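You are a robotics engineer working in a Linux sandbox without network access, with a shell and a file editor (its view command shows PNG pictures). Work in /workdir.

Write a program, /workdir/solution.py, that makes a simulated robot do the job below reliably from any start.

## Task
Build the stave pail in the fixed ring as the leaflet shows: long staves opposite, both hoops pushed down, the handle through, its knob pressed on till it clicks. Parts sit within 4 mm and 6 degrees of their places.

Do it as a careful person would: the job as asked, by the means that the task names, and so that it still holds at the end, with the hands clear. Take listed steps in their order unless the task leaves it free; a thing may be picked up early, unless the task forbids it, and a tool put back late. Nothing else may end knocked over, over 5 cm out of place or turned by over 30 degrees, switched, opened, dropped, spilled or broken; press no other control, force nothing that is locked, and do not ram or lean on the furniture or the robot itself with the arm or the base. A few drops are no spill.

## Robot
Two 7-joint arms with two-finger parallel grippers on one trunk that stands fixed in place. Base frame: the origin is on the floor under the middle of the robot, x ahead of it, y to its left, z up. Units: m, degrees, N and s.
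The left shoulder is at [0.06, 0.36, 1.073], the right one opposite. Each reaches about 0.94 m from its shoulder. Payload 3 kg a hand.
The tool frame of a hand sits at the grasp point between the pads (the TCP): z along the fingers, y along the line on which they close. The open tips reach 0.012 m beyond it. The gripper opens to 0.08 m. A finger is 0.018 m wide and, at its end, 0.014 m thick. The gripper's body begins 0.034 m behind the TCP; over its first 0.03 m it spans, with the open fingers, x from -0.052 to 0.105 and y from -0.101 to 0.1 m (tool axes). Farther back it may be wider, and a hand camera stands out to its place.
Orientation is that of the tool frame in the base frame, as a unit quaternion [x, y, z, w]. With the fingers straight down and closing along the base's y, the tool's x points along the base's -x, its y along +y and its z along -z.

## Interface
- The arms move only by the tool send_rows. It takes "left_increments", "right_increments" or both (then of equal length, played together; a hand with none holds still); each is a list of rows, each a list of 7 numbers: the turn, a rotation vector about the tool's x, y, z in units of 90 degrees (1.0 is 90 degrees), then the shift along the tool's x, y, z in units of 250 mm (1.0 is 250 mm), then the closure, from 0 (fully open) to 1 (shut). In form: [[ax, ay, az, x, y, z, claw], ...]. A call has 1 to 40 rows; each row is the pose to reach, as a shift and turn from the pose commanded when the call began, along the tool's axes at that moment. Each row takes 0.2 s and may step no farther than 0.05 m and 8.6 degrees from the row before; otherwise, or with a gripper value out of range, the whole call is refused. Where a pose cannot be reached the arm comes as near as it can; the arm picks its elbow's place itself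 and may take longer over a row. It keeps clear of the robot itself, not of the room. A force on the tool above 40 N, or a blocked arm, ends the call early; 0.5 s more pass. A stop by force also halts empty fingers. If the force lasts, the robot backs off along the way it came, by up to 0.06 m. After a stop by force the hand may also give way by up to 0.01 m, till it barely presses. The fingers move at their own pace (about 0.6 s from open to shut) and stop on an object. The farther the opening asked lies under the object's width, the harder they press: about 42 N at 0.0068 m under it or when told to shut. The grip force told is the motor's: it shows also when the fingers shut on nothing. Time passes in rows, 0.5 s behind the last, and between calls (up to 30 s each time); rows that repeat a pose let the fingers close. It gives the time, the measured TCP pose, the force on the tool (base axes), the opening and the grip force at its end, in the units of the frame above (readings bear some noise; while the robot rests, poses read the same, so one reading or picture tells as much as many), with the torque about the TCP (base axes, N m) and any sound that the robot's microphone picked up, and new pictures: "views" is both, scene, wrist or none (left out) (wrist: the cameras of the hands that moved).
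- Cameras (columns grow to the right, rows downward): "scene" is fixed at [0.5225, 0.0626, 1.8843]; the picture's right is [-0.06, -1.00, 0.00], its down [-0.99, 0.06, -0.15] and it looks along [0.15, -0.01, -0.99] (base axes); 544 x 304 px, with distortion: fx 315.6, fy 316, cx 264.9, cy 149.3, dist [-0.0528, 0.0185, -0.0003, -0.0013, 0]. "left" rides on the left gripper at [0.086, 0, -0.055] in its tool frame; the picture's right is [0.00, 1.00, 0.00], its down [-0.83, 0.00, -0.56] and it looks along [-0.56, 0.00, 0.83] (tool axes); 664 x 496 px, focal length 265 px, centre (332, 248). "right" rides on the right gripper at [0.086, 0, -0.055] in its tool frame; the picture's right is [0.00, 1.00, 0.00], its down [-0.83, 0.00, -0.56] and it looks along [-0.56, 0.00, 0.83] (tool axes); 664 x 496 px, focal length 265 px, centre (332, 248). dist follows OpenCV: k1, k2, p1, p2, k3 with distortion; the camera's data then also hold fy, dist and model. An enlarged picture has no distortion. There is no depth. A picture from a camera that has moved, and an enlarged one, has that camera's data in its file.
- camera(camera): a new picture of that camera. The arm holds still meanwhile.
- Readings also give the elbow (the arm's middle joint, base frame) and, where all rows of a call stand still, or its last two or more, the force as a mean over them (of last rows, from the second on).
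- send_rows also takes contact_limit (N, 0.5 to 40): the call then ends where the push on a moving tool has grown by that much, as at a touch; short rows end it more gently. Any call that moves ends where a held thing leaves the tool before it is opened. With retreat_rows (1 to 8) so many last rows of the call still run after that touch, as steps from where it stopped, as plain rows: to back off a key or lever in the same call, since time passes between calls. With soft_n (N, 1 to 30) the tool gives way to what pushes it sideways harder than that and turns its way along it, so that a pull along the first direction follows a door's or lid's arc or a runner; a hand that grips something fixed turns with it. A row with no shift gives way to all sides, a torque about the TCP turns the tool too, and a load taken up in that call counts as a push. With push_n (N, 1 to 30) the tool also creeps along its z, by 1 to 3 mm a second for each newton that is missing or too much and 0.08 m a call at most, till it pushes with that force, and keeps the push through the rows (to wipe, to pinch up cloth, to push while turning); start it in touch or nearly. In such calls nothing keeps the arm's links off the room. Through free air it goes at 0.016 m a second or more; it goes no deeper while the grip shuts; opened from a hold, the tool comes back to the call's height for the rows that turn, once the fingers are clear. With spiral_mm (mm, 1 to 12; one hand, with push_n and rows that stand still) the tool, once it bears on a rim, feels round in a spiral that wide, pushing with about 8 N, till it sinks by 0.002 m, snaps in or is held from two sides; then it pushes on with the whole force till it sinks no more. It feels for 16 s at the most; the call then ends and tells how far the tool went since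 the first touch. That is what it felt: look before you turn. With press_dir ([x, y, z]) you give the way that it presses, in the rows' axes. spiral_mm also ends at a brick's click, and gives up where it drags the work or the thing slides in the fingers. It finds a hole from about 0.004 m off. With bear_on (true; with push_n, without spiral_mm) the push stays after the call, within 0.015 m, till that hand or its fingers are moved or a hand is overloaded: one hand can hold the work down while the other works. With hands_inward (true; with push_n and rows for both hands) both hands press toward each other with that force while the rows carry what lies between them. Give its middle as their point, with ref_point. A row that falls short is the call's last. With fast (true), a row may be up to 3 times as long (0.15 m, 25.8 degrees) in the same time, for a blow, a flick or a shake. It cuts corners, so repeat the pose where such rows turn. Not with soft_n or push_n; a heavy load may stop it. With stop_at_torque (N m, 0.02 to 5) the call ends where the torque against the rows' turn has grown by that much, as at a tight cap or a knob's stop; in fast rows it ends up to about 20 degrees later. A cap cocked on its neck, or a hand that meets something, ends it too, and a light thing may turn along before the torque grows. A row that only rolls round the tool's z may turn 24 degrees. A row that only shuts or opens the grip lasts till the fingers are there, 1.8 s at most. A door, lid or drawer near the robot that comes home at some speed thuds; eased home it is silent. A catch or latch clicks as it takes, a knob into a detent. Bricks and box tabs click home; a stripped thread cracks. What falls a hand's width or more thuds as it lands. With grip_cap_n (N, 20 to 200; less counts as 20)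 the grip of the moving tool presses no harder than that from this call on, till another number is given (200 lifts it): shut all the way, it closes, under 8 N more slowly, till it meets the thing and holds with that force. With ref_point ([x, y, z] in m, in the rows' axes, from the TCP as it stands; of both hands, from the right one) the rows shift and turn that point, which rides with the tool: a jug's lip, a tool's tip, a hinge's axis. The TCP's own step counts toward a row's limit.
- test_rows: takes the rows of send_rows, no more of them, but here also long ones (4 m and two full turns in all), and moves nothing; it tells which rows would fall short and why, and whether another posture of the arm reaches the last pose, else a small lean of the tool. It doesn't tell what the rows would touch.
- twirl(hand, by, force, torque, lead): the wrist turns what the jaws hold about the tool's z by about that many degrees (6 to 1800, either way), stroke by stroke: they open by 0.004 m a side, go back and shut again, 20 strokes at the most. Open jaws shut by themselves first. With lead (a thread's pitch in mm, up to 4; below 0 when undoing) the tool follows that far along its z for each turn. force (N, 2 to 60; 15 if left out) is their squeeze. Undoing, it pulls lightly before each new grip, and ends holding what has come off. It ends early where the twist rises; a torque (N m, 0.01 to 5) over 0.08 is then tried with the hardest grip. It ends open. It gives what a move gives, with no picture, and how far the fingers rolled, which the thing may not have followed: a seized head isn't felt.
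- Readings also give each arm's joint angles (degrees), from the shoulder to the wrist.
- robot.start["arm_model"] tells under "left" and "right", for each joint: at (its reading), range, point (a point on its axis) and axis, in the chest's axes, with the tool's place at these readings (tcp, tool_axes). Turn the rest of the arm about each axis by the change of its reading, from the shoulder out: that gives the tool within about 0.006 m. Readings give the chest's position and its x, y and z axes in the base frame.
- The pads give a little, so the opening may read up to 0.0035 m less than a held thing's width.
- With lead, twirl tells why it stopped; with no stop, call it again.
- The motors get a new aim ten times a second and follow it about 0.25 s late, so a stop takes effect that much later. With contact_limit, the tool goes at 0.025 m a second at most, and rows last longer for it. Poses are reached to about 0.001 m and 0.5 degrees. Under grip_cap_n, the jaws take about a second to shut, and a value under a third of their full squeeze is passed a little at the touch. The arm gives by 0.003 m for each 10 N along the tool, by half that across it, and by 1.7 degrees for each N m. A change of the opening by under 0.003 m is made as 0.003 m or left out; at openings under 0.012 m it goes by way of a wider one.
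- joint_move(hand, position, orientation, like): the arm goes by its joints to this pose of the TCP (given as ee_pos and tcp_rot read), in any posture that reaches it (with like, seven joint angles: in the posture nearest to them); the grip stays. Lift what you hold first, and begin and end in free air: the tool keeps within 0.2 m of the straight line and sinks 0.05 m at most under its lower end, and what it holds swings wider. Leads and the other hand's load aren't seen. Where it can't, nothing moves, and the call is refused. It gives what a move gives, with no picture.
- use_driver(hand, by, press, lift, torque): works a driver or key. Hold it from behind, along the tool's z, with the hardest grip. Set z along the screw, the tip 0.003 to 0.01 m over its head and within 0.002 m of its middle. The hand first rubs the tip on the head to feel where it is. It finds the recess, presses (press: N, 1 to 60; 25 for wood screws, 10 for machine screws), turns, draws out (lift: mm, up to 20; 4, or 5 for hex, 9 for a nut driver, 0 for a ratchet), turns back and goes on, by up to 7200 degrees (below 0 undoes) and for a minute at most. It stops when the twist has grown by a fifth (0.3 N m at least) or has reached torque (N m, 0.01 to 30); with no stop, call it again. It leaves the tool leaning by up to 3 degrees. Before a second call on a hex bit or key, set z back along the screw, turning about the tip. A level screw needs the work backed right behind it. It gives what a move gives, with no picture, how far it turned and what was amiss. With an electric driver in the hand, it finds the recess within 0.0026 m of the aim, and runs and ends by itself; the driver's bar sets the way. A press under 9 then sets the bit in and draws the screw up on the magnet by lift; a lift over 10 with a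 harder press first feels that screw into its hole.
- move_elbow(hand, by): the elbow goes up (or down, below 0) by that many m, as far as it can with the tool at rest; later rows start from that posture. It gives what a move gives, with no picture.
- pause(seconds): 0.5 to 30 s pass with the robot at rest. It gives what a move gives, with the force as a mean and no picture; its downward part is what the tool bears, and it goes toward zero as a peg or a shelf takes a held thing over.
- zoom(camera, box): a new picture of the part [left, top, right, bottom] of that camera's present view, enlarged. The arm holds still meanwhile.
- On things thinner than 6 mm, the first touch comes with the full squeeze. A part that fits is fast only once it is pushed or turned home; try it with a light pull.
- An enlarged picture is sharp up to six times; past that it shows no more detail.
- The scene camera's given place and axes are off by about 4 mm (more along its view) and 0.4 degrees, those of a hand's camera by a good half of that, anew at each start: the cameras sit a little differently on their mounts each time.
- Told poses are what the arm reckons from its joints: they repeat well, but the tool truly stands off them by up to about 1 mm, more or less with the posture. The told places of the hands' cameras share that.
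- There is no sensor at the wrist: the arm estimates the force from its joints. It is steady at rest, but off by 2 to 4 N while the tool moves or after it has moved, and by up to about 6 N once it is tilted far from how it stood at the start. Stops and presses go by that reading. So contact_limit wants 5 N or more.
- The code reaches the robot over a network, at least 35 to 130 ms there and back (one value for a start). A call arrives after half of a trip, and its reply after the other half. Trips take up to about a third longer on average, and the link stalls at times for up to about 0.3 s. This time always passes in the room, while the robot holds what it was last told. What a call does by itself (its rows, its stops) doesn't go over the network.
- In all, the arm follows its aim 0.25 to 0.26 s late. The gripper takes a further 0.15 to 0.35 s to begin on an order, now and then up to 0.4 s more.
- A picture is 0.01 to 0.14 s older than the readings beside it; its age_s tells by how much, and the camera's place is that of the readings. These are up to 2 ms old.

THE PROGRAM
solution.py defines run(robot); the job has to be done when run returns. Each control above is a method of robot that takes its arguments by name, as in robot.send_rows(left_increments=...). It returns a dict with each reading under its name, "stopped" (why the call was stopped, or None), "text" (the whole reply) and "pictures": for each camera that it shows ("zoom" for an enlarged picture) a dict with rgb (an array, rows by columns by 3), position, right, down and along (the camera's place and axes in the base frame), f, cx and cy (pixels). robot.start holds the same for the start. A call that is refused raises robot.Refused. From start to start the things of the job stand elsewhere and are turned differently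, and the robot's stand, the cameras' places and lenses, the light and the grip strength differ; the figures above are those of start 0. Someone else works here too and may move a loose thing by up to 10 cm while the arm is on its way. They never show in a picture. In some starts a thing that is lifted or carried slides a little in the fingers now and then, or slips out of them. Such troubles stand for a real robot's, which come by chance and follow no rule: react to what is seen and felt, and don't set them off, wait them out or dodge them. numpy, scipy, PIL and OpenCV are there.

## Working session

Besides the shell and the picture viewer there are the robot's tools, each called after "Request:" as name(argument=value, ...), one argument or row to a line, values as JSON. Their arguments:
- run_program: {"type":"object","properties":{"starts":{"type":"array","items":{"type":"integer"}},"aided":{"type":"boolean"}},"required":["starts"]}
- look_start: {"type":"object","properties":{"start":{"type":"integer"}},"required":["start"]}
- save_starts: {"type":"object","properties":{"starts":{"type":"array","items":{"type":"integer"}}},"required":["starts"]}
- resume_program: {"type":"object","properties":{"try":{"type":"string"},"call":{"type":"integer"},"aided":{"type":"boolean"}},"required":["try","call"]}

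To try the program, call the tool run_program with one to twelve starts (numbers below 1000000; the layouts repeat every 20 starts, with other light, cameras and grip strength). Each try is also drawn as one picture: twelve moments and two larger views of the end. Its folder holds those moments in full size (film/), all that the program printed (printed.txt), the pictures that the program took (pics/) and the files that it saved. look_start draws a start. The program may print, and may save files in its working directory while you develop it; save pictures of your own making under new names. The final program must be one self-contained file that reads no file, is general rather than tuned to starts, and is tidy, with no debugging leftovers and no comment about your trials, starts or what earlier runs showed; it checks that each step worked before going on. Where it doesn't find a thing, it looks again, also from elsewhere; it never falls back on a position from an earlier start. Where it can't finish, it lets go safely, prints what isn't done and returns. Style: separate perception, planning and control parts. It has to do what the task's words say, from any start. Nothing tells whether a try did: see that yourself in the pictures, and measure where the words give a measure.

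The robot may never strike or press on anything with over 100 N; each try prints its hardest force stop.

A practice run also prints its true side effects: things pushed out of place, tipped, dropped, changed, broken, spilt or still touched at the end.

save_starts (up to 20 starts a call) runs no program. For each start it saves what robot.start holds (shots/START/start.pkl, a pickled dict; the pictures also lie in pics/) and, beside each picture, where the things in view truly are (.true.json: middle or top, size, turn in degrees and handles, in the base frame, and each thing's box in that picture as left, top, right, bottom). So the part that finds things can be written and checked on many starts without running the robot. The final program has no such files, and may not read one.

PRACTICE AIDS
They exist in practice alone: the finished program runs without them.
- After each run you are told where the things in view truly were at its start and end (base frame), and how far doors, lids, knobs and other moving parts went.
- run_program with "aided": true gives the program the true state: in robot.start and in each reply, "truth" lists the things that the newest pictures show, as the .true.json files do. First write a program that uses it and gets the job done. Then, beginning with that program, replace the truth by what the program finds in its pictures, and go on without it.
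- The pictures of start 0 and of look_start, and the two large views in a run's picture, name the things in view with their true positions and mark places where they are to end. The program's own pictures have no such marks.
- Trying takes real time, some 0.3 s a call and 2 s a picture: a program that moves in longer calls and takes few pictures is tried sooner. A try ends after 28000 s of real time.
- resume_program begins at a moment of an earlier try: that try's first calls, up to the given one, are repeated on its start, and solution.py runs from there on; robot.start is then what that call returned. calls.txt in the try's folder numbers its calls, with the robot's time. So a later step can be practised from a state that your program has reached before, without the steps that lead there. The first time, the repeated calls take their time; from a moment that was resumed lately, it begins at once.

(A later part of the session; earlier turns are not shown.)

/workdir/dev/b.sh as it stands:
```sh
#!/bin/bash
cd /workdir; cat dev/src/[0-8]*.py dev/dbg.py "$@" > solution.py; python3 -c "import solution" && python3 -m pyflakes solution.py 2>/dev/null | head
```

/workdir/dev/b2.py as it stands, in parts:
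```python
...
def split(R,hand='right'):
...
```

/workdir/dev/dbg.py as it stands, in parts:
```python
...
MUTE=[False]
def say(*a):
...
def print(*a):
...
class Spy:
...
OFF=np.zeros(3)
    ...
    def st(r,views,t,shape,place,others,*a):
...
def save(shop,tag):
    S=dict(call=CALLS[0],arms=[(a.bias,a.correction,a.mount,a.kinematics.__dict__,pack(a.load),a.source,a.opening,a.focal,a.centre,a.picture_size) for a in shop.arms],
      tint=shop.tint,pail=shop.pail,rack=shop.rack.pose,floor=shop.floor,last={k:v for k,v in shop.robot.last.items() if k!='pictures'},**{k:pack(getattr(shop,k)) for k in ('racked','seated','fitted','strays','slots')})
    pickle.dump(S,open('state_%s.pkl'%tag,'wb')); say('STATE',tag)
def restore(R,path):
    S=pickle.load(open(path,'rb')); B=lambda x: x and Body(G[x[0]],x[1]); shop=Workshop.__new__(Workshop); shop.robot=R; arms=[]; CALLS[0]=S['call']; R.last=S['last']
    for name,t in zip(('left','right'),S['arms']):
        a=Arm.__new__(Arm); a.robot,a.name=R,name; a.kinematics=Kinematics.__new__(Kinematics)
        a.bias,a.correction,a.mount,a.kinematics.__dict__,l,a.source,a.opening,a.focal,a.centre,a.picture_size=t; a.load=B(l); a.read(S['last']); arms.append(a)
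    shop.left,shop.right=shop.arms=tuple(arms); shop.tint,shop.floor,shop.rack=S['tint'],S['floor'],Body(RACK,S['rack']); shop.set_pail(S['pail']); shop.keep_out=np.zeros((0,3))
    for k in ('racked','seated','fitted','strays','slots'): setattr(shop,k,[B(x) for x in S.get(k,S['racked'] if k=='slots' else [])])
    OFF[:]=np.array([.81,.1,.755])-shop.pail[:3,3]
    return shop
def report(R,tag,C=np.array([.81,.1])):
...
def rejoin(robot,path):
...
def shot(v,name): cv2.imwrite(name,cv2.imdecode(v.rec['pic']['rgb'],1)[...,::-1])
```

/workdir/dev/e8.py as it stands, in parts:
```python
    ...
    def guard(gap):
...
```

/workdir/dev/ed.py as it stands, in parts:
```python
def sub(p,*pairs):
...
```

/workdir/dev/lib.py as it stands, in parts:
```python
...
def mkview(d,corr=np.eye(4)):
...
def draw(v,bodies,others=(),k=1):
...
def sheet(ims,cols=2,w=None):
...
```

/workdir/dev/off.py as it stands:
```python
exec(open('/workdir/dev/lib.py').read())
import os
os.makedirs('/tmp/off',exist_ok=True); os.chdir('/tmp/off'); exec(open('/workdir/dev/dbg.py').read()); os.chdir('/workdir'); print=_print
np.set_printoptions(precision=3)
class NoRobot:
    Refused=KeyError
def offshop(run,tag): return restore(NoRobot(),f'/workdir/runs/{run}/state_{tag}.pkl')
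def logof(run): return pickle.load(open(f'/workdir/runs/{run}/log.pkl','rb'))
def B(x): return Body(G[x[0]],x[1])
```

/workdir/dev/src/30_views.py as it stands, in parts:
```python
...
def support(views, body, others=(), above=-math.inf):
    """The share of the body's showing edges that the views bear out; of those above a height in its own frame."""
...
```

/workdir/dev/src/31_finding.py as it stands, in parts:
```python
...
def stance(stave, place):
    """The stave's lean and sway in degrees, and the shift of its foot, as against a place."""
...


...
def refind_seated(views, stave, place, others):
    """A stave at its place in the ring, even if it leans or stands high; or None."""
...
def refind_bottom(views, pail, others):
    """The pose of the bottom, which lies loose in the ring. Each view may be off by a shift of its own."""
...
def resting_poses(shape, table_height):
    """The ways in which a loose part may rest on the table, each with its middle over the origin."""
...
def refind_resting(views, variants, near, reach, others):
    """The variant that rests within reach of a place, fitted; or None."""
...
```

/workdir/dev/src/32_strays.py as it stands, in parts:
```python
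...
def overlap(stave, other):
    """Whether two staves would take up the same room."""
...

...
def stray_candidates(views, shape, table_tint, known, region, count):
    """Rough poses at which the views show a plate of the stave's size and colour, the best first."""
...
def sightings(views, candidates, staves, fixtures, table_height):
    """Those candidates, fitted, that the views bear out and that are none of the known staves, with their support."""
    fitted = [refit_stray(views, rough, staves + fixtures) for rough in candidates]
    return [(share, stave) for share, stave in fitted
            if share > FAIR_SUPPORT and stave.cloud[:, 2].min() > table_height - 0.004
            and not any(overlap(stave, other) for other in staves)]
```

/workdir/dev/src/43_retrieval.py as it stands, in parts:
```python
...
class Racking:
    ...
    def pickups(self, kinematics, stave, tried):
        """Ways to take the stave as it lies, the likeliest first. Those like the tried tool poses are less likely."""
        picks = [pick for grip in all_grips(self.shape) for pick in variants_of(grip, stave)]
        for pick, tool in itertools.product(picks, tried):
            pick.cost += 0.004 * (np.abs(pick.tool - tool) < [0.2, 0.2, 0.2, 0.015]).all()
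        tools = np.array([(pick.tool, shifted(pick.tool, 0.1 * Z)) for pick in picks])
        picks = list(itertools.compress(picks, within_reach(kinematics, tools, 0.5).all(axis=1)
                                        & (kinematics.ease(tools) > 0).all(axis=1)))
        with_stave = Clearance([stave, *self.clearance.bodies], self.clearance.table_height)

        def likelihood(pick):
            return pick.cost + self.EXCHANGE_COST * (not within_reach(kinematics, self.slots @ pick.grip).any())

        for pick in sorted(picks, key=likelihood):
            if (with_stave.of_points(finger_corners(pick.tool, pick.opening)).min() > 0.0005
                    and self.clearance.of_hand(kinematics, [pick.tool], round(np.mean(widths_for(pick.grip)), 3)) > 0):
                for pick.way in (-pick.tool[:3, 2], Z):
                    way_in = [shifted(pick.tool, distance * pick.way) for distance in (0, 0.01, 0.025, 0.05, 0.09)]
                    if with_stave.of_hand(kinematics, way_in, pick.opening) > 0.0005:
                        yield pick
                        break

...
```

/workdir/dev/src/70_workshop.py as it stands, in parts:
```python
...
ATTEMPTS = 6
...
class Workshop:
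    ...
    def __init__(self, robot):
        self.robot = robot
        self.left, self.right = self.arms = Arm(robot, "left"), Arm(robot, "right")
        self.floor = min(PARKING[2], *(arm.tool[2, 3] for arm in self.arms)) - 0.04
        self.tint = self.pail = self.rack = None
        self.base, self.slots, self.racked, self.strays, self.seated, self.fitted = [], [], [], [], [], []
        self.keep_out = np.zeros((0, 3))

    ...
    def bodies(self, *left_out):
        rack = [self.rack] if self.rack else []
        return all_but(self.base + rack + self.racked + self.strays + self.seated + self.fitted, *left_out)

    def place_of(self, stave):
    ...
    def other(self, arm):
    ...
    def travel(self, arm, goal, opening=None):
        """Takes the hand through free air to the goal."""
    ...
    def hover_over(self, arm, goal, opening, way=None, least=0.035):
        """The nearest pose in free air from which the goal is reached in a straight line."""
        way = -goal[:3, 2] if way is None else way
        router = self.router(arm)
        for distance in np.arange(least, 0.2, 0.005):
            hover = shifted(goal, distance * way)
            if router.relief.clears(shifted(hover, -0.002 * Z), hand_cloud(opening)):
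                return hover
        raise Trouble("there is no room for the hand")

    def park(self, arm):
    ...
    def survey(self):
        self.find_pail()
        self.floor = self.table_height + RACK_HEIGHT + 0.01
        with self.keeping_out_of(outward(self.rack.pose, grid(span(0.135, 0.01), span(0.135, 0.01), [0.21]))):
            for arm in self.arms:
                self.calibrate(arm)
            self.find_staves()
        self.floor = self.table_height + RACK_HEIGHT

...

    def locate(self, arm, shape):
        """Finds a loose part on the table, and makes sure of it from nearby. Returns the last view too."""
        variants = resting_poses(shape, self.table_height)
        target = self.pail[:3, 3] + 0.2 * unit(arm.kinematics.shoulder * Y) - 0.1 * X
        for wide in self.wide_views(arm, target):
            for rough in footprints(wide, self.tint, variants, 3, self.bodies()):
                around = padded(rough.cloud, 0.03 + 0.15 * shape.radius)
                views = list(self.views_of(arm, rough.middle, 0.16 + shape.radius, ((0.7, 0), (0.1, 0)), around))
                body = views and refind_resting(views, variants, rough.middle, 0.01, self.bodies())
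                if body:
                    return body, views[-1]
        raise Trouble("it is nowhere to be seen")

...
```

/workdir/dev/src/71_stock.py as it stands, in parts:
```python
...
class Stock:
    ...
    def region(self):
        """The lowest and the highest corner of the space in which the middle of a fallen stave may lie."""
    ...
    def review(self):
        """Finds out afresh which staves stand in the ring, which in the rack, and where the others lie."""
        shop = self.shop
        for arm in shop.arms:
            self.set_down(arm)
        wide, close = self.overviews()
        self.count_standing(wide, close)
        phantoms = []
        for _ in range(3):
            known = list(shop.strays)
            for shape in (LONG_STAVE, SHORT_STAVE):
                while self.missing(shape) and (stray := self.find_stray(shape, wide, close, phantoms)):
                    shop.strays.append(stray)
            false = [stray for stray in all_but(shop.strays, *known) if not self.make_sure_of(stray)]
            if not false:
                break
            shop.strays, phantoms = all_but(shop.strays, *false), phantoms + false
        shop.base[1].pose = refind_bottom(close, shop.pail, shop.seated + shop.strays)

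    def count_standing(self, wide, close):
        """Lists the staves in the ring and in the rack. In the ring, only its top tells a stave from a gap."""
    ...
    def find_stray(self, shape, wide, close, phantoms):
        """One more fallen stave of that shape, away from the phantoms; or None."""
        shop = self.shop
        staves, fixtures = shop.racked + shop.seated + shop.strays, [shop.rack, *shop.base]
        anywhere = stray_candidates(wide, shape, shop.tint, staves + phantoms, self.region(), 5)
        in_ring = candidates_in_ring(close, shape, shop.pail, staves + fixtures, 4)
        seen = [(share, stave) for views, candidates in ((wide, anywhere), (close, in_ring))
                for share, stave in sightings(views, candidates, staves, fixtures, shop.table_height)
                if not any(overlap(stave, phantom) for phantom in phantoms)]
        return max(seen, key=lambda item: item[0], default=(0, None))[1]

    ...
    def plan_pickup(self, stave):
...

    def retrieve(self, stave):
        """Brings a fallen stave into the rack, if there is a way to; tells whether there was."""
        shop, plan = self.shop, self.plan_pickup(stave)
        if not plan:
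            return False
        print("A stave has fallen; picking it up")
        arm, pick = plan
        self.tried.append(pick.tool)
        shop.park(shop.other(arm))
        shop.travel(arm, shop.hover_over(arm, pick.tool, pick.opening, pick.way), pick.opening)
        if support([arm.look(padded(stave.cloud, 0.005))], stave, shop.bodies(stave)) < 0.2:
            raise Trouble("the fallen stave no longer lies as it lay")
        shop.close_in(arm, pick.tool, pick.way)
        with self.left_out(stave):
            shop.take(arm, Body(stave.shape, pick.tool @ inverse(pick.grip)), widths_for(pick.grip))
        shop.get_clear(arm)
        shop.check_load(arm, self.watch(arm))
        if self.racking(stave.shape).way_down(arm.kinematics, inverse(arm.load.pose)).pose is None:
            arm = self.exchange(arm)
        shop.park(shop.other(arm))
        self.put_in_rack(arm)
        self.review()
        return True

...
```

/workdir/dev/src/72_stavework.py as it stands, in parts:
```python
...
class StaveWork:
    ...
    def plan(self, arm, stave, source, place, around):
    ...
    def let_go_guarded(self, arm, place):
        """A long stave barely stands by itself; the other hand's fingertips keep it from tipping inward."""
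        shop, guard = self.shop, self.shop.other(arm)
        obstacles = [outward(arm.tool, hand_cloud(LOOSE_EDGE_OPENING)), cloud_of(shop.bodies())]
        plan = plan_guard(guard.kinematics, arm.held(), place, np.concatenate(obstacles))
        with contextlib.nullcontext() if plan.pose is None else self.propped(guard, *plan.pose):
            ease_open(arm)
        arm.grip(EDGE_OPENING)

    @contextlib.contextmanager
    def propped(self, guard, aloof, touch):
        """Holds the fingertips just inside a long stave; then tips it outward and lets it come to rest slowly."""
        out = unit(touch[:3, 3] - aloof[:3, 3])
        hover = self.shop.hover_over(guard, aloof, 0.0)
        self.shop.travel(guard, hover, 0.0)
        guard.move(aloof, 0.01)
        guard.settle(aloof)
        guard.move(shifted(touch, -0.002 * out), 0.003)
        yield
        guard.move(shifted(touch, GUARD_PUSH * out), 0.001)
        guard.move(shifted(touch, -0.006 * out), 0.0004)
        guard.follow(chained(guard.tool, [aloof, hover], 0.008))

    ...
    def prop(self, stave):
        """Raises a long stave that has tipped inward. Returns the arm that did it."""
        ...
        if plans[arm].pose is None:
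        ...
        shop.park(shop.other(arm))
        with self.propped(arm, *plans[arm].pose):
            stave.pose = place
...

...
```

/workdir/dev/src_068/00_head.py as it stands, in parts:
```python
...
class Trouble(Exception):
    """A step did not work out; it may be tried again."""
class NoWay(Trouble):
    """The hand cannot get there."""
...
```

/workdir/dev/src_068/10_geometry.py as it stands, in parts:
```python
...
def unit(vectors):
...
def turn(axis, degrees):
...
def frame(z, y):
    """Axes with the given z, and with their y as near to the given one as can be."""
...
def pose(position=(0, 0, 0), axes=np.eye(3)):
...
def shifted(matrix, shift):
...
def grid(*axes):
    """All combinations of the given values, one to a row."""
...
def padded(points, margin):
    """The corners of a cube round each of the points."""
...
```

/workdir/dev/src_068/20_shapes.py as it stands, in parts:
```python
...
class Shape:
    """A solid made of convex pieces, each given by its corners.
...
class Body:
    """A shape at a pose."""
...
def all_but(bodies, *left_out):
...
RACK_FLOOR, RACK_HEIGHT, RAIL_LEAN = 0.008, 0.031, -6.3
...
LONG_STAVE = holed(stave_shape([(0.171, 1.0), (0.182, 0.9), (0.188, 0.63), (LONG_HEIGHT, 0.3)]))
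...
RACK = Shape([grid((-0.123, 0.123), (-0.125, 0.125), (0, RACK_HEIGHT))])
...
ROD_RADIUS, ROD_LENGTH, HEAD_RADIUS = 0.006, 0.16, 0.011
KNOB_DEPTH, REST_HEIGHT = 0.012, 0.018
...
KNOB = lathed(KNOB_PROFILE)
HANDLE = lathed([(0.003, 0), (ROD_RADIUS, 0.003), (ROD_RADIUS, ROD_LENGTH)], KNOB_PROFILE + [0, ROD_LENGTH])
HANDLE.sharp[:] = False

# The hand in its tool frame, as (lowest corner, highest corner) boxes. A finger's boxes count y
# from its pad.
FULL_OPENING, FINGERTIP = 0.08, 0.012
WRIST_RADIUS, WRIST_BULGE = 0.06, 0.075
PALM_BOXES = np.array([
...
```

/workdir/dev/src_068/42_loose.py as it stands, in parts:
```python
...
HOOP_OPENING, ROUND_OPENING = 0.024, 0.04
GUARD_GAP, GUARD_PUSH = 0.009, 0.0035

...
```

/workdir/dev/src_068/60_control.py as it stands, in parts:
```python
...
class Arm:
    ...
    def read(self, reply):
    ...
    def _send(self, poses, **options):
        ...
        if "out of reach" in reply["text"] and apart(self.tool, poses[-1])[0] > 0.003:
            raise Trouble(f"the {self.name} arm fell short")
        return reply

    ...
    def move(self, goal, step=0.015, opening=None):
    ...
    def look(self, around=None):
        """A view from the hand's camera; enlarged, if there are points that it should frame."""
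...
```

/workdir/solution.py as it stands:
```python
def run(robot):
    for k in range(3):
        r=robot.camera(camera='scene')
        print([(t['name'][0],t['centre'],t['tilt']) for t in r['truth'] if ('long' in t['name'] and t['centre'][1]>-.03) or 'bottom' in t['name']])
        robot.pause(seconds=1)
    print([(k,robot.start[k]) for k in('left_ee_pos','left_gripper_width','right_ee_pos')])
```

```bash
cd /workdir; cat > dev/m3.py <<'E'
def run(robot):
    R,shop=rejoin(robot,'/workdir/runs/069_start92/state_0.pkl')
    g,l=shop.right,shop.left; g.opening=0.0; l.opening=l.width; place=shop.pail@pose(axes=turn(Z,90)); st=Body(LONG_STAVE,place)
    def peek(tag):
        v=[a.look(np.concatenate([st.cloud,shop.base[0].cloud])) for a in (l,g)]
        MUTE[0]=True; s=refind_seated(v,st,place,shop.base); b=refind_bottom(v,shop.pail,[s or st]); MUTE[0]=False
        t=[x for x in R.truth if 'long' in x['name'] and x['centre'][1]>-.03]
        say(tag,s and ('%.1f %.1f'%stance(s,place)[:2],stance(s,place)[2]*1e3),'bottom',(b[:3,3]-shop.pail[:3,3])*1e3,t and (t[0]['centre'],t[0]['tilt'],t[0]['yaw']))
        return v
    v=peek('start'); shot(v[0],'a.png'); shot(v[1],'b.png')
    touch=shifted(g.tool,.006*Y)
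    for push in (0,.0035,.007,.012):
        g.move(shifted(touch,push*Y),.001); peek('push %g'%push)
        g.move(shifted(touch,-.002*Y),.0004); peek('  back2')
        g.move(shifted(touch,-.006*Y),.0004); peek('  back6')
E
dev/b.sh dev/m3.py
```

```text
(no output)
```

Request:
resume_program(
  try="069_start92",
  call=131,
  aided=true,
)

```text
start 92: the program ran to its end; ended at 249 s after 38 calls; force stops 0; side effects: none; picture: runs/072_start92/film.png
truly, at the start (base frame, m): long stave middle [0.854, -0.263, 0.843], turned -180.0 degrees; short stave middle [0.785, -0.18, 0.81], turned -180.0 degrees; short stave middle [0.785, -0.097, 0.81], turned -180.0 degrees; short stave middle [0.717, -0.263, 0.81], turned -180.0 degrees; short stave middle [0.717, -0.18, 0.81], turned -180.0 degrees; long stave middle [0.854, -0.097, 0.843], turned -180.0 degrees; short stave middle [0.717, -0.097, 0.81], turned -180.0 degrees; short stave middle [0.649, -0.263, 0.81], turned -180.0 degrees; short stave middle [0.649, -0.18, 0.81], turned -180.0 degrees; short stave middle [0.649, -0.097, 0.81], turned -180.0 degrees; broad hoop middle [0.895, 0.377, 0.749], turned -80.0 degrees; narrow hoop middle [0.683, 0.435, 0.746], turned -88.0 degrees; pail handle middle [0.644, 0.134, 0.758], turned 0.0 degrees; handle knob middle [0.636, 0.015, 0.75], turned 14.0 degrees; pail bottom middle [0.81, 0.1, 0.761], turned -90.0 degrees
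truly, at the end (base frame, m): long stave middle [0.854, -0.263, 0.843], turned -180.0 degrees; short stave middle [0.785, -0.18, 0.81], turned -180.0 degrees; short stave middle [0.785, -0.097, 0.81], turned -180.0 degrees; short stave middle [0.717, -0.263, 0.81], turned -180.0 degrees; short stave middle [0.717, -0.18, 0.81], turned -180.0 degrees; long stave middle [0.81, 0.171, 0.85], turned 88.0 degrees; short stave middle [0.717, -0.097, 0.81], turned -180.0 degrees; short stave middle [0.649, -0.263, 0.81], turned -180.0 degrees; short stave middle [0.649, -0.18, 0.81], turned -180.0 degrees; short stave middle [0.649, -0.097, 0.81], turned -180.0 degrees; broad hoop middle [0.895, 0.377, 0.749], turned -80.0 degrees; narrow hoop middle [0.683, 0.435, 0.746], turned -88.0 degrees; pail handle middle [0.644, 0.134, 0.758], turned 0.0 degrees; handle knob middle [0.636, 0.015, 0.75], turned 14.0 degrees; pail bottom middle [0.81, 0.099, 0.761], turned -90.0 degrees; leaflet middle [1.114, 0.221, 0.873], turned -88.0 degrees
```

```bash
cd /workdir; cat $(ls -d runs/*_start92 | tail -1)/dbg.txt | cut -c1-200
```

```text
[94] start ('-2.4 -0.2', array([-1.1, -0.1,  1. ])) bottom [-0.2 -1.2  0. ] ([0.81, 0.168, 0.85], 3, 88.0)
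[97] push 0 ('0.4 -0.0', array([-1.2,  0.1,  0.5])) bottom [-0.2 -1.3  0. ] ([0.81, 0.172, 0.85], 0, 88.0)
[100]   back2 ('-0.0 -0.0', array([-1.3,  0.1,  0.5])) bottom [-0.2 -1.2  0. ] ([0.81, 0.171, 0.85], 0, 88.0)
[103]   back6 ('0.1 -0.1', array([-1.5, -0.1,  0.4])) bottom [-0.2 -1.2  0. ] ([0.81, 0.171, 0.85], 0, 88.0)
[106] push 0.0035 ('1.7 -0.0', array([-1.1, -0.2,  0.6])) bottom [-0.2 -1.2  0. ] ([0.81, 0.174, 0.85], 2, 88.0)
[109]   back2 ('-0.0 -0.1', array([-1.3,  0. ,  0.6])) bottom [-0.2 -1.3  0. ] ([0.81, 0.171, 0.85], 0, 88.0)
[112]   back6 ('-0.1 -0.1', array([-1.2, -0. ,  0.4])) bottom [-0.2 -1.2  0. ] ([0.81, 0.171, 0.85], 0, 88.0)
[115] push 0.007 ('3.5 0.1', array([-1. ,  0.1,  0.7])) bottom [-0.2 -1.2  0. ] ([0.81, 0.177, 0.85], 3, 88.0)
[118]   back2 ('0.0 -0.1', array([-1.4, -0.1,  0.4])) bottom [-0.2 -1.2  0. ] ([0.81, 0.171, 0.85], 0, 88.0)
[121]   back6 ('0.0 -0.1', array([-1.4,  0.2,  0.5])) bottom [-0.2 -1.2  0. ] ([0.81, 0.171, 0.85], 0, 88.0)
[124] push 0.012 ('5.2 0.3', array([-0.7, -0.1,  0.9])) bottom [-0.2 -1.2  0. ] ([0.81, 0.18, 0.851], 5, 88.0)
[127]   back2 ('0.0 -0.1', array([-1.3, -0. ,  0.6])) bottom [-0.2 -1.2  0. ] ([0.81, 0.171, 0.85], 0, 88.0)
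[130]   back6 ('0.0 -0.1', array([-1.4,  0. ,  0.5])) bottom [-0.2 -1.2  0. ] ([0.81, 0.171, 0.85], 0, 88.0)
```

```bash
cd /workdir; grep -B3 -A1 "fell short\|no free way" runs/069*/dbg.txt | grep -v "held\|STATE\|   ->" | sed 's/runs.069_start//; s/dbg.txt//; s/  */ /g' | cut -c1-230
```

```text
88/-[1119] PRINT A stave has fallen; picking it up
88/-[1134] right hand out of reach, approached as far as the arm can: row 19 (row 19: joint 2, 4 at its end (1 is at the shoulder); short by 0.014 m and 5.0 degr
88/:[1134] PRINT Standing the staves: the right arm fell short; looking them over
--
88/-[1168] STOP stopped in row 9 (left hand): the force on the tool changed by as much [-1.8, -2.3, 1.4] [1.2, 0.7, 0.0]
88/-[1168] PRINT The stave stands 11 mm high; trying again
88/:[1170] PRINT Standing the staves: there is no free way for the hand; looking them over
--
88/-[1203] STOP stopped in row 8 (left hand): the force on the tool changed by as much [-0.7, -2.4, 1.0] [1.8, 1.1, -1.4]
88/-[1203] PRINT The stave stands 16 mm high; trying again
88/:[1205] PRINT Standing the staves: there is no free way for the hand; looking them over
--
88/-[1698] PRINT A stave has fallen; picking it up
88/-[1709] STOP stopped in row 8 (left hand): the force on the tool changed by as much [-1.5, -2.7, 1.6] [1.3, 0.1, 1.1]
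88/-[1709] PRINT Standing the staves: the fingers met something; looking them over
88/:[1714] PRINT Standing the staves: there is no free way for the hand; looking them over
88/-[1783] SURE S [684.8 55.6 751.9] 0.80 vs truth [ 0.2 -0.4 0.6] tilt 95/94.9
--
89/-[562] PRINT A stave has fallen; picking it up
89/-[576] right hand out of reach, approached as far as the arm can: row 13 (row 13: the arm would meet the other arm; short by 0.009 m and 1.0 degrees)
89/:[576] PRINT Standing the staves: the right arm fell short; looking them over
89/-[649] SURE L [896.7 -66.5 770.6] 0.80 vs truth [ 0.3 0.5 -0.9] tilt 110/110.0
--
89/-[1624] PRINT A stave has fallen; picking it up
89/-[1647] right hand out of reach, approached as far as the arm can: row 5 (row 5: joint 6 at its end (1 is at the shoulder); short by 0.008 m and 7.0 degrees)
89/:[1647] PRINT Standing the staves: the right arm fell short; looking them over
89/-[1649] right hand out of reach, approached as far as the arm can: row 1 (row 1: joint 6 at its end (1 is at the shoulder); short by 0.007 m and 6.0 degrees)
--
89/-[1748] PRINT A stave has fallen; picking it up
89/-[1758] left hand out of reach, approached as far as the arm can: row 19 (row 19: the arm would meet the robot's body; short by 0.007 m and 5.0 degrees)
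89/:[1758] PRINT Standing the staves: the left arm fell short; looking them over
--
90/-[546] PRINT A stave has fallen; picking it up
90/-[548] right hand out of reach, approached as far as the arm can: row 13 (row 13: the arm is stretched; short by 0.011 m and 6.0 degrees)
90/:[548] PRINT Standing the staves: the right arm fell short; looking them over
90/-[609] SURE S [ 716.8 -214. 798.1] 0.78 vs truth [-0.4 -0. -0.6] tilt 48/48.1
--
90/-[629] PRINT A stave has fallen; picking it up
90/-[631] right hand out of reach, approached as far as the arm can: row 16 (row 16: the arm is stretched; short by 0.003 m and 2.0 degrees)
90/:[631] PRINT Standing the staves: the right arm fell short; looking them over
90/-[699] SURE S [787.4 133. 758.7] 0.54 vs truth [-91.8 9. -59. ] tilt 0/88.9
--
90/-[724] PRINT A stave has fallen; picking it up
90/-[726] right hand out of reach, approached as far as the arm can: row 15 (row 15: the arm is stretched; short by 0.007 m and 7.0 degrees)
90/:[726] PRINT Standing the staves: the right arm fell short; looking them over
90/-[788] SURE S [ 716.9 -213.9 798.2] 0.80 vs truth [-0.2 0.1 -0.5] tilt 48/48.0
--
92/-[2569] left hand out of reach, approached as far as the arm can: row 1 (row 1: the arm is stretched; short by 0.004 m and 0.0 degrees)
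92/-[2572] racked lean -0.1 sway 0.0 foot [ 0.5 -0.6 0.2] sup 0.85 vs truth [-0.3 0.6 0.9] tilt 0/0.1
92/-[2573] left hand out of reach, approached as far as the arm can: row 1 (row 1: the arm is stretched; short by 0.004 m and 0.0 degrees)
92/:[2573] PRINT Standing the staves: the left arm fell short; looking them over
92/-[2641] SURE S [808.8 141.3 756.1] 0.63 vs truth [-42.1 -18.2 -60. ] tilt 0/93.8
--
92/-[2794] left hand out of reach, approached as far as the arm can: row 1 (row 1: the arm is stretched; short by 0.004 m and 1.0 degrees)
92/-[2797] racked lean -0.1 sway 0.1 foot [-0.4 -0.1 0. ] sup 0.85 vs truth [-0.4 0.9 0.7] tilt 0/0.1
92/-[2798] left hand out of reach, approached as far as the arm can: row 1 (row 1: the arm is stretched; short by 0.005 m and 0.0 degrees)
92/:[2798] PRINT Standing the staves: the left arm fell short; looking them over
92/-[2864] SURE L [942.7 188.4 805.9] 0.22 vs truth [-45.3 -29.1 60.8] tilt 94/136.0
```

```bash
cd /workdir; grep -h "out of reach" runs/06[5-8]*/dbg.txt | cut -c1-200 | head; grep -c "fell short" runs/06[5-8]*/dbg.txt | grep -v ":0"
```

```text
[729]     left hand out of reach, approached as far as the arm can: row 13 (row 13: the arm would meet the other arm; short by 0.016 m and 3.0 degrees)
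[863]     left hand out of reach, approached as far as the arm can: row 1 (row 1: the arm is stretched; short by 0.003 m and 0.0 degrees)
[1274]     left hand out of reach, approached as far as the arm can: row 1 (row 1: the arm is stretched; short by 0.004 m and 0.0 degrees)
[1276]     left hand out of reach, approached as far as the arm can: row 1 (row 1: the arm is stretched; short by 0.004 m and 0.0 degrees)
[2012]     right hand out of reach, approached as far as the arm can: row 14 (row 14: the arm would meet the other arm; short by 0.04 m and 4.0 degrees)
runs/065_start70/dbg.txt:2
```

```bash
cd /workdir; rm -f pics/m.png; cat > dev/t40.py <<'E'
exec(open('/workdir/dev/off.py').read())
L=logof('068_start79'); ims=[]
for e in L:
    if e['fn']=='refind_resting' and e['args'][0][0][0]=='HANDLE':
        for d in e['views']:
            v=mkview(d); ims.append(draw(v,[Body(HANDLE,e['out'])]))
        print(e['out'])
sheet(ims[:4],2)
E
python3 dev/t40.py
```

```text
[[ 0.     1.     0.001  0.645]
 [ 0.001 -0.001  1.     0.043]
 [ 1.     0.    -0.001  0.759]
 [ 0.     0.     0.     1.   ]]
[[-0.     1.    -0.001  0.645]
 [-0.005  0.001  1.     0.043]
 [ 1.     0.     0.005  0.758]
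 [ 0.     0.     0.     1.   ]]
```

View /workdir/pics/m.png

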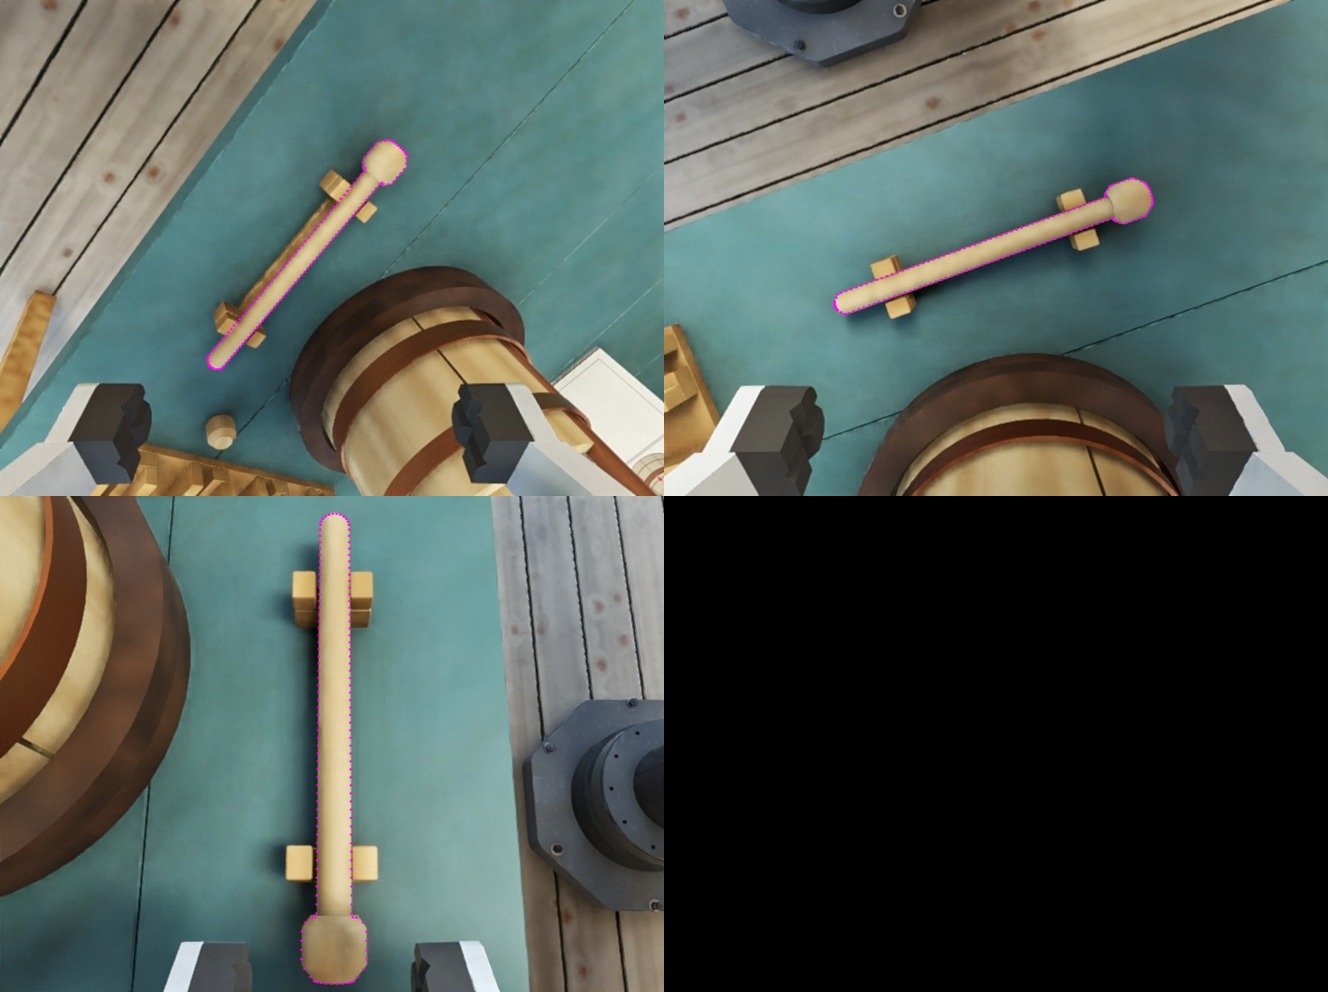

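```bash
cd /workdir; cp -r dev/src dev/src_069; cat > dev/e1.py <<'E'
exec(open('/workdir/dev/ed.py').read())
sub('20_shapes.py',("HANDLE.sharp[:] = False\n","""HANDLE.sharp[:] = False
# The rest in which the handle lies at first, in the handle's frame with x upward.
REST = Shape([grid((-REST_HEIGHT, -ROD_RADIUS), (-0.006, 0.006), (0.024, 0.147)),
              *(grid((-REST_HEIGHT, 0.004), (side * 0.0066, side * 0.0162), (along - 0.006, along + 0.006))
                for side in (-1, 1) for along in (0.03, 0.141))])
"""))
sub('60_control.py',('raise Trouble(f"the {self.name} arm fell short")','raise NoWay(f"the {self.name} arm fell short")'))
sub('72_stavework.py',
 ("with contextlib.nullcontext() if plan.pose is None else self.propped(guard, *plan.pose):","with contextlib.nullcontext() if plan.pose is None else self.propped(guard, place, *plan.pose, [arm]):"),
 ("def propped(self, guard, aloof, touch):\n        \"\"\"Holds the fingertips just inside a long stave; then tips it outward and lets it come to rest slowly.\"\"\"",
  "def propped(self, guard, place, aloof, touch, watchers=()):\n        \"\"\"Holds the fingertips just inside a long stave; then tips it outward and lets it come to rest slowly.\n\n        If it follows the fingertips back, it is raised again.\n        \"\"\""),
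 ("""        guard.move(shifted(touch, GUARD_PUSH * out), 0.001)
        guard.move(shifted(touch, -0.006 * out), 0.0004)
""","""        stave = Body(LONG_STAVE, place)
        others = [body for body in self.shop.bodies() if not overlap(stave, body)]
        for push in GUARD_PUSHES:
            guard.move(shifted(touch, push * out), 0.001)
            guard.move(shifted(touch, -0.006 * out), 0.0004)
            seen = refind_seated([hand.look(stave.cloud) for hand in (guard, *watchers)], stave, place, others)
            if seen and stance(seen, place)[0] > -1.0:
                break
"""),
 ("with self.propped(arm, *plans[arm].pose):","with self.propped(arm, place, *plans[arm].pose):"))
sub('42_loose.py',("GUARD_GAP, GUARD_PUSH = 0.009, 0.0035","GUARD_GAP, GUARD_PUSHES = 0.009, (0.0035, 0.001, 0.007, 0.001)"))
E
python3 dev/e1.py; rm -f pics/m.png; cat > dev/t40.py <<'E'
exec(open('/workdir/dev/off.py').read())
L=logof('068_start79'); ims=[]
for e in L:
    if e['fn']=='refind_resting' and e['args'][0][0][0]=='HANDLE':
        for d in e['views']:
            v=mkview(d); P=pose(e['out'][:3,3],frame(e['out'][:3,2],np.cross(e['out'][:3,2],Z))); print(P[:3,0]); ims.append(draw(v,[Body(REST,P)],[Body(HANDLE,e['out'])],2))
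sheet([ims[0][250:750,380:880],ims[1][300:800,300:1000],ims[2][0:500,420:920],ims[2][492:992,420:920]],2)
E
python3 dev/t40.py
```

```text
[0.    0.001 1.   ]
[0.    0.001 1.   ]
[ 0.    -0.005  1.   ]
```

View /workdir/pics/m.png

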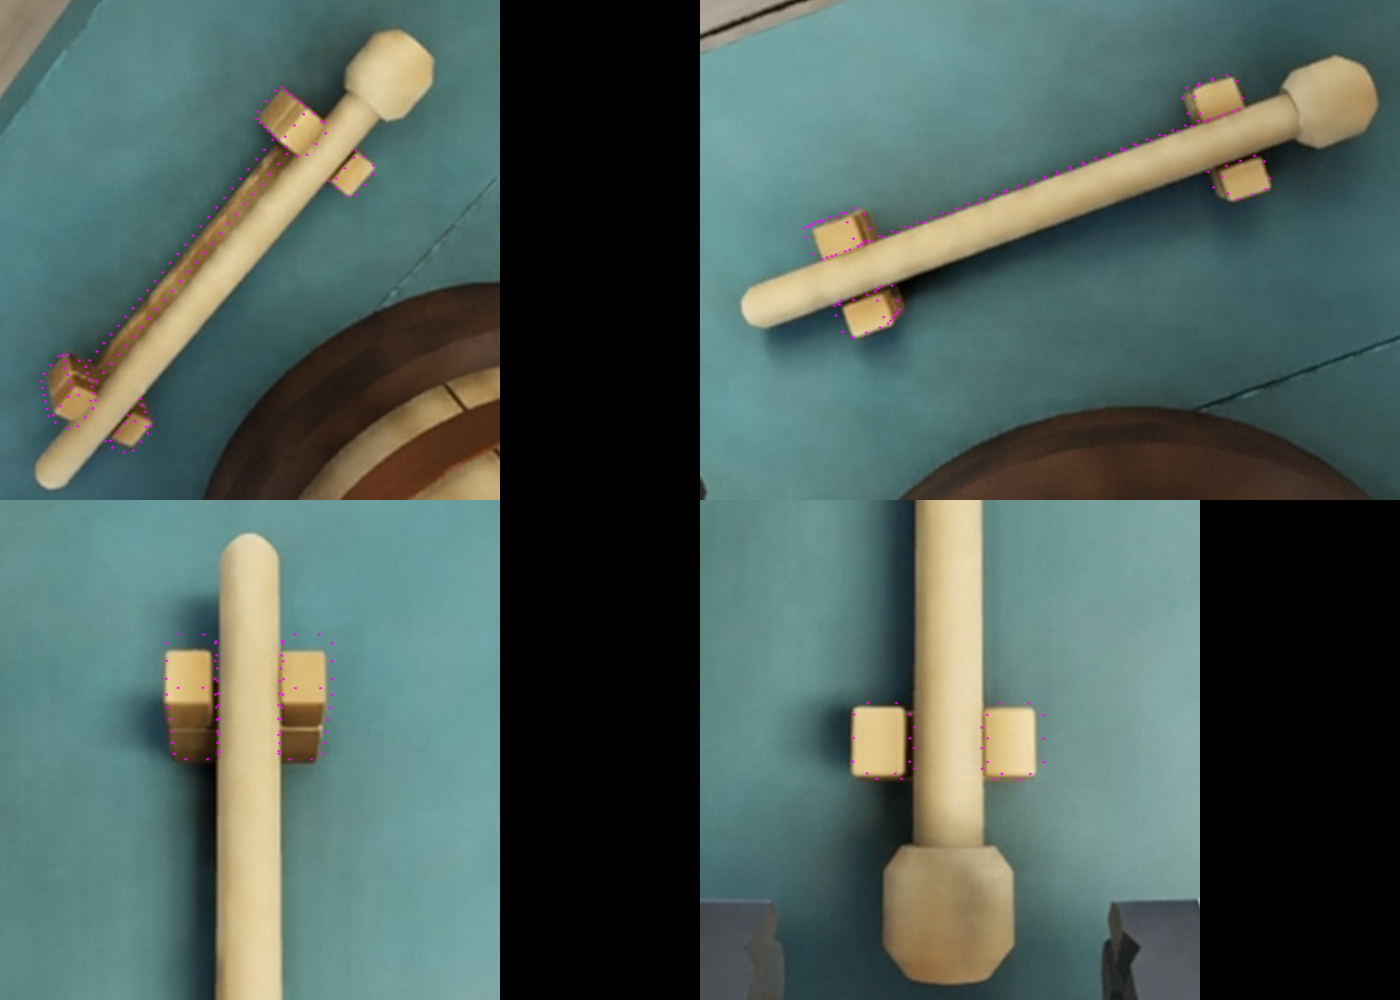

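```bash
cd /workdir; cat > dev/e1.py <<'E'
exec(open('/workdir/dev/ed.py').read())
sub('20_shapes.py',(("REST = Shape(","\n# The hand in its tool"),"""REST = Shape([grid((-REST_HEIGHT, -0.013), (-0.005, 0.005), (0.033, 0.141)),
              *(grid((-REST_HEIGHT, top), across, (along - 0.006, along + 0.006)) for along in (0.033, 0.141)
                for top, across in ((0.004, (-0.016, -0.007)), (-ROD_RADIUS, (-0.007, 0.007)), (0.004, (0.007, 0.016))))])
"""))
sub('70_workshop.py',
 ("""        self.tint = self.pail = self.rack = None
        self.base, self.slots, self.racked, self.strays, self.seated, self.fitted = [], [], [], [], [], []
""","""        self.tint = self.pail = self.rack = self.rest = None
        self.base, self.loose, self.fitted = [], [], []
        self.slots, self.racked, self.strays, self.seated = [], [], [], []
"""),
 ("""        rack = [self.rack] if self.rack else []
        return all_but(self.base + rack + self.racked + self.strays + self.seated + self.fitted, *left_out)
""","""        return all_but([*self.base, self.rack, self.rest, *self.loose, *self.racked, *self.strays, *self.seated,
                        *self.fitted], None, *left_out)
"""),
 ("""        self.floor = self.table_height + RACK_HEIGHT

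    def find_pail""","""        self.floor = self.table_height + RACK_HEIGHT
        self.find_small_parts()

    def find_pail"""),
 ("""    def locate(self, arm, shape):""","""    def find_small_parts(self):
        \"\"\"Notes the handle with its rest and the knob, which lie where a fallen stave may have to be picked up.\"\"\"
        self.park(self.right)
        for shape in (HANDLE, KNOB):
            with contextlib.suppress(Trouble):
                self.loose.append(self.locate(self.left, shape)[0])
                if shape is HANDLE:
                    tip, axis = self.loose[0].pose[:3, 3], self.loose[0].pose[:3, 2]
                    self.rest = Body(REST, pose(tip, frame(axis, np.cross(axis, Z))))

    def locate(self, arm, shape):"""),
 ("""        variants = resting_poses(shape, self.table_height)
""","""        self.loose = [body for body in self.loose if body.shape is not shape]
        variants = resting_poses(shape, self.table_height)
"""))
sub('71_stock.py',
 ("""        self.count_standing(wide, close)
""","""        self.count_standing(wide, close)
        shop.loose = [seen for body in shop.loose
                      if (seen := refind_resting(wide, [body], body.middle, 0.01, shop.bodies(body)))]
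"""),
 ("""        staves, fixtures = shop.racked + shop.seated + shop.strays, [shop.rack, *shop.base]
        anywhere = stray_candidates(wide, shape, shop.tint, staves + phantoms, self.region(), 5)
""","""        staves, fixtures = shop.racked + shop.seated + shop.strays + shop.loose, [shop.rack, *shop.base]
        anywhere = stray_candidates(wide, shape, shop.tint, staves + phantoms, self.region(), 5)
"""),
 (("        shop, plan = self.shop, self.plan_pickup(stave)","        if support([arm.look(padded(stave"),"""        shop, plan = self.shop, self.go_to(stave)
        if not plan:
            return False
        print("A stave has fallen; picking it up")
        arm, pick = plan
"""),
 ("""    def retrieve(self, stave):""","""    def go_to(self, stave):
        \"\"\"Takes a hand to a fallen stave. Returns that hand and its way to pick the stave up, or None.\"\"\"
        shop = self.shop
        for _ in range(ATTEMPTS):
            plan = self.plan_pickup(stave)
            if not plan:
                break
            arm, pick = plan
            self.tried.append(pick.tool)
            with contextlib.suppress(NoWay):
                shop.park(shop.other(arm))
                shop.travel(arm, shop.hover_over(arm, pick.tool, pick.opening, pick.way), pick.opening)
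                return plan
        return None

    def retrieve(self, stave):"""))
sub('70_workshop.py',('raise Trouble("there is no room for the hand")','raise NoWay("there is no room for the hand")'))
sub('43_retrieval.py',
 ("""        for pick, tool in itertools.product(picks, tried):
            pick.cost += 0.004 * (np.abs(pick.tool - tool) < [0.2, 0.2, 0.2, 0.015]).all()
        tools = np.array([(pick.tool, shifted(pick.tool, 0.1 * Z)) for pick in picks])
""","""        tools = np.array([(pick.tool, shifted(pick.tool, 0.1 * Z)) for pick in picks])
        homeward = unit((kinematics.shoulder - stave.middle) * [1, 1, 0])
        extra = 0.006 * (1 + tools[:, 0, 2, 2]) + 0.012 * np.maximum(tools[:, 0, :3, 2] @ homeward, 0)
        for tool in tried:
            extra += 0.012 * np.exp(-np.sum(((tools[:, 0] - tool) / [0.5, 0.5, 0.5, 0.04]) ** 2, axis=(1, 2)))
        for pick, cost in zip(picks, extra):
            pick.cost += cost
"""))
sub('32_strays.py',
 ("""            and not any(overlap(stave, other) for other in staves)]""","""            and not any(overlap(stave, other) for other in staves)
            and not any(overlap(stave, other) for other in fixtures if other.shape is not RACK)]"""))
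E
python3 dev/e1.py; python3 - <<'E'
import re
p='/workdir/dev/dbg.py'; s=open(p).read()
s=s.replace("for k in ('racked','seated','fitted','strays','slots')})","for k in ('racked','seated','fitted','strays','slots','loose','rest')})")
s=s.replace("    OFF[:]=np.array([.81,.1,.755])-shop.pail[:3,3]\n    return shop","    shop.loose=[B(x) for x in S.get('loose',[])]; shop.rest=B(S.get('rest'))\n    OFF[:]=np.array([.81,.1,.755])-shop.pail[:3,3]\n    return shop")
open(p,'w').write(s)
E
grep -n "SURE" runs/069*/dbg.txt | awk '{print}' | grep -v "0\.[789][0-9] vs truth \[ *-\?[0-9]\.[0-9]* " | sed 's/runs.069_start//; s/dbg.txt:[0-9]*//; s/  */ /g' | cut -c1-140
```

```text
87/:[786] SURE S [646.1 107.6 765. ] 0.26 vs truth [-120.8 66.5 -51.6] tilt 0/90.2
87/:[974] SURE S [776.6 -49.8 790.4] 0.41 vs truth [ 3.8 -0.9 3.8] tilt 85/82.8
87/:[1043] SURE S [771.3 -63.7 803. ] 0.29 vs truth [ -1.6 -14.8 16.4] tilt 85/70.8
87/:[1058] SURE S [ 772.6 -225.7 775. ] 0.34 vs truth [ -0.2 -176.8 -11.6] tilt 85/68.9
87/:[1076] SURE S [644.5 109.6 769.2] 0.23 vs truth [-96.4 32.5 -47.4] tilt 0/96.2
87/:[1149] SURE S [777.1 -37.5 788.6] 0.33 vs truth [ 4.2 11.4 2. ] tilt 85/92.4
87/:[1169] SURE S [643.3 107.1 763.3] 0.31 vs truth [-97.5 30. -53.3] tilt 0/90.4
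87/:[1241] SURE S [766.7 -67.5 807.8] 0.38 vs truth [ -6.2 -18.6 21.2] tilt 85/63.5
89/:[313] SURE L [811.2 72.6 841.8] 0.49 vs truth [ 1.8 4.5 -2.8] tilt 26/31.6
89/:[1026] SURE L [896.7 -66.7 771.8] 0.51 vs truth [0.4 0.2 0.3] tilt 110/101.4
89/:[1331] SURE L [896.7 -66.6 771.8] 0.49 vs truth [0.4 0.3 0.3] tilt 110/101.5
90/:[522] SURE S [646.2 106.3 767. ] 0.28 vs truth [-206.9 66.3 -50.7] tilt 0/88.6
90/:[699] SURE S [787.4 133. 758.7] 0.54 vs truth [-91.8 9. -59. ] tilt 0/88.9
90/:[1284] SURE S [786.3 132.8 757.2] 0.49 vs truth [-66.9 -25.2 -60.4] tilt 0/92.5
92/:[1464] SURE L [809.7 140.5 844.8] 0.46 vs truth [ 0.8 -1. -0.3] tilt 20/27.6
92/:[1958] SURE L [997. 187.9 762.6] 0.29 vs truth [ 9. -27.6 12.6] tilt 91/98.4
92/:[2129] SURE S [642.4 115.9 759.1] 0.28 vs truth [-121.6 75.4 -57. ] tilt 0/89.3
92/:[2410] SURE S [808.3 141.6 756.5] 0.61 vs truth [-42.7 -19. -59.6] tilt 0/94.3
92/:[2641] SURE S [808.8 141.3 756.1] 0.63 vs truth [-42.1 -18.2 -60. ] tilt 0/93.8
92/:[2783] SURE S [ 656.1 -193.1 771.9] 0.24 vs truth [ 8.1 -94.6 -37.1] tilt 0/96.7
92/:[2864] SURE L [942.7 188.4 805.9] 0.22 vs truth [-45.3 -29.1 60.8] tilt 94/136.0
92/:[3012] SURE L [987.6 217.2 746.3] 0.54 vs truth [-0.4 -0.4 1.2] tilt 94/93.3
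```

```bash
cd /workdir; grep -n "DROP\|REVIEW\|PICKUP\|SURE" runs/069_start87/dbg.txt | cut -c1-200 | sed 's/  */ /g' | sed -n 1,30p; ls runs/069_start87/pics | grep png | awk -F_ '$1>900 && $1<1000' | tr '\n' ' '
```

```text
35:[260] DROP carry SHORT_STAVE [777.1 84.1 918.3]
38:[329] SURE S [776.2 143.7 776.4] 0.81 vs truth [ 0.4 -0.4 -0.2] tilt 84/83.8
39:[329] REVIEW racked 6 seated 3 strays ['S [776.2 143.7 776.4] vs truth [ 0.4 -0.4 -0.2] tilt 84/83.8'] missing 0 0 157
46:[374] PICKUP [776.2 143.7 776.4] out [ 0.7 -0.8 9.9] up [-6.4 7.6 1.1] ('left', np.float64(1.1), 'edge', array([ 68.9, 0. , 118.4]), array([ 4.3, -5.1, -7.5]), 0.072) 4
58:[467] REVIEW racked 7 seated 3 strays [] missing 0 0 79
101:[641] DROP lift SHORT_STAVE [784.2 -96.1 870.2]
103:[705] SURE S [791.2 -46.1 792. ] 0.86 vs truth [ 0.4 -0.2 0.4] tilt 78/77.6
104:[705] REVIEW racked 2 seated 7 strays ['S [791.2 -46.1 792. ] vs truth [ 0.4 -0.2 0.4] tilt 78/77.6'] missing 0 0 142
110:[710] PICKUP [791.2 -46.1 792. ] out [-9.1 -0.6 4. ] up [0.3 9.8 2.2] ('right', np.float64(2.9), 'face', array([71.8, 20.8, 76. ]), array([-1.1, 6.6, -7.4]), 0.0316) 23
113:[720] DROP carry SHORT_STAVE [792.7 -45.6 955.7]
115:[786] SURE S [646.1 107.6 765. ] 0.26 vs truth [-120.8 66.5 -51.6] tilt 0/90.2
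116:[786] REVIEW racked 2 seated 7 strays [] missing 0 1 209
143:[906] REVIEW racked 0 seated 9 strays [] missing 0 1 144
151:[974] SURE S [776.6 -49.8 790.4] 0.41 vs truth [ 3.8 -0.9 3.8] tilt 85/82.8
152:[974] REVIEW racked 0 seated 9 strays [] missing 0 1 182
157:[1043] SURE S [771.3 -63.7 803. ] 0.29 vs truth [ -1.6 -14.8 16.4] tilt 85/70.8
158:[1058] SURE S [ 772.6 -225.7 775. ] 0.34 vs truth [ -0.2 -176.8 -11.6] tilt 85/68.9
159:[1076] SURE S [644.5 109.6 769.2] 0.23 vs truth [-96.4 32.5 -47.4] tilt 0/96.2
160:[1076] REVIEW racked 0 seated 9 strays [] missing 0 1 344
168:[1149] SURE S [777.1 -37.5 788.6] 0.33 vs truth [ 4.2 11.4 2. ] tilt 85/92.4
169:[1169] SURE S [643.3 107.1 763.3] 0.31 vs truth [-97.5 30. -53.3] tilt 0/90.4
170:[1169] REVIEW racked 0 seated 9 strays [] missing 0 1 356
178:[1241] SURE S [766.7 -67.5 807.8] 0.38 vs truth [ -6.2 -18.6 21.2] tilt 85/63.5
179:[1241] REVIEW racked 0 seated 9 strays [] missing 0 1 199
188:[1296] REVIEW racked 0 seated 9 strays [] missing 0 1 182
196:[1365] SURE S [772.5 -49.1 787.4] 0.89 vs truth [-0.4 -0.2 0.8] tilt 85/85.0
197:[1365] REVIEW racked 0 seated 9 strays ['S [772.5 -49.1 787.4] vs truth [-0.4 -0.2 0.8] tilt 85/85.0'] missing 0 0 160
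205:[1370] PICKUP [772.5 -49.1 787.4] out [-9.5 -0.7 -2.9] up [-1. 9.9 0.9] ('right', np.float64(0.4), 'face', array([72.8, 20.7, 57. ]), array([ 2.6, 3.7, -8.9]), 0.028) 15
215:[1481] REVIEW racked 1 seated 9 strays [] missing 0 0 64
909_zoom.png 911_zoom.png 922_zoom.png 936_right.png 941_right.png 946_right.png 951_right.png 956_right.png 957_zoom.png 963_right.png 964_zoom.png 969_right.png 970_zoom.png 975_zoom.png 989_right.png 994_right.png 999_right.png 
```

```bash
cd /workdir; rm -f pics/m.png; cat > dev/t41.py <<'E'
exec(open('/workdir/dev/off.py').read())
def load(run,name):
    j=json.load(open(f'/workdir/runs/{run}/pics/{name}.json')); rgb=np.array(Image.open(f'/workdir/runs/{run}/pics/{name}.png').convert('RGB')); return j,rgb
if __name__=='__main__':
    run=sys.argv[1]; a,b=int(sys.argv[2]),int(sys.argv[3])
    names=sorted((f[:-4] for f in os.listdir(f'/workdir/runs/{run}/pics') if f.endswith('png') and a<=int(f.split('_')[0])<=b),key=lambda n:int(n.split('_')[0]))
    print(names); print(load(run,names[0])[0])
    sheet([load(run,n)[1] for n in names][:12],3,w=520)
E
python3 dev/t41.py 069_start87 930 1010
```

```text
['936_right', '941_right', '946_right', '951_right', '956_right', '957_zoom', '963_right', '964_zoom', '969_right', '970_zoom', '975_zoom', '989_right', '994_right', '999_right', '1005_right', '1010_right']
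{'position': [0.6338, -0.0954, 1.0834], 'right': [-0.4958, 0.7695, -0.4024], 'down': [0.7948, 0.5889, 0.1469], 'along': [0.35, -0.2471, -0.9036], 'f': 265.2, 'cx': 332.0, 'cy': 248.0, 'age_s': 0.105}
```

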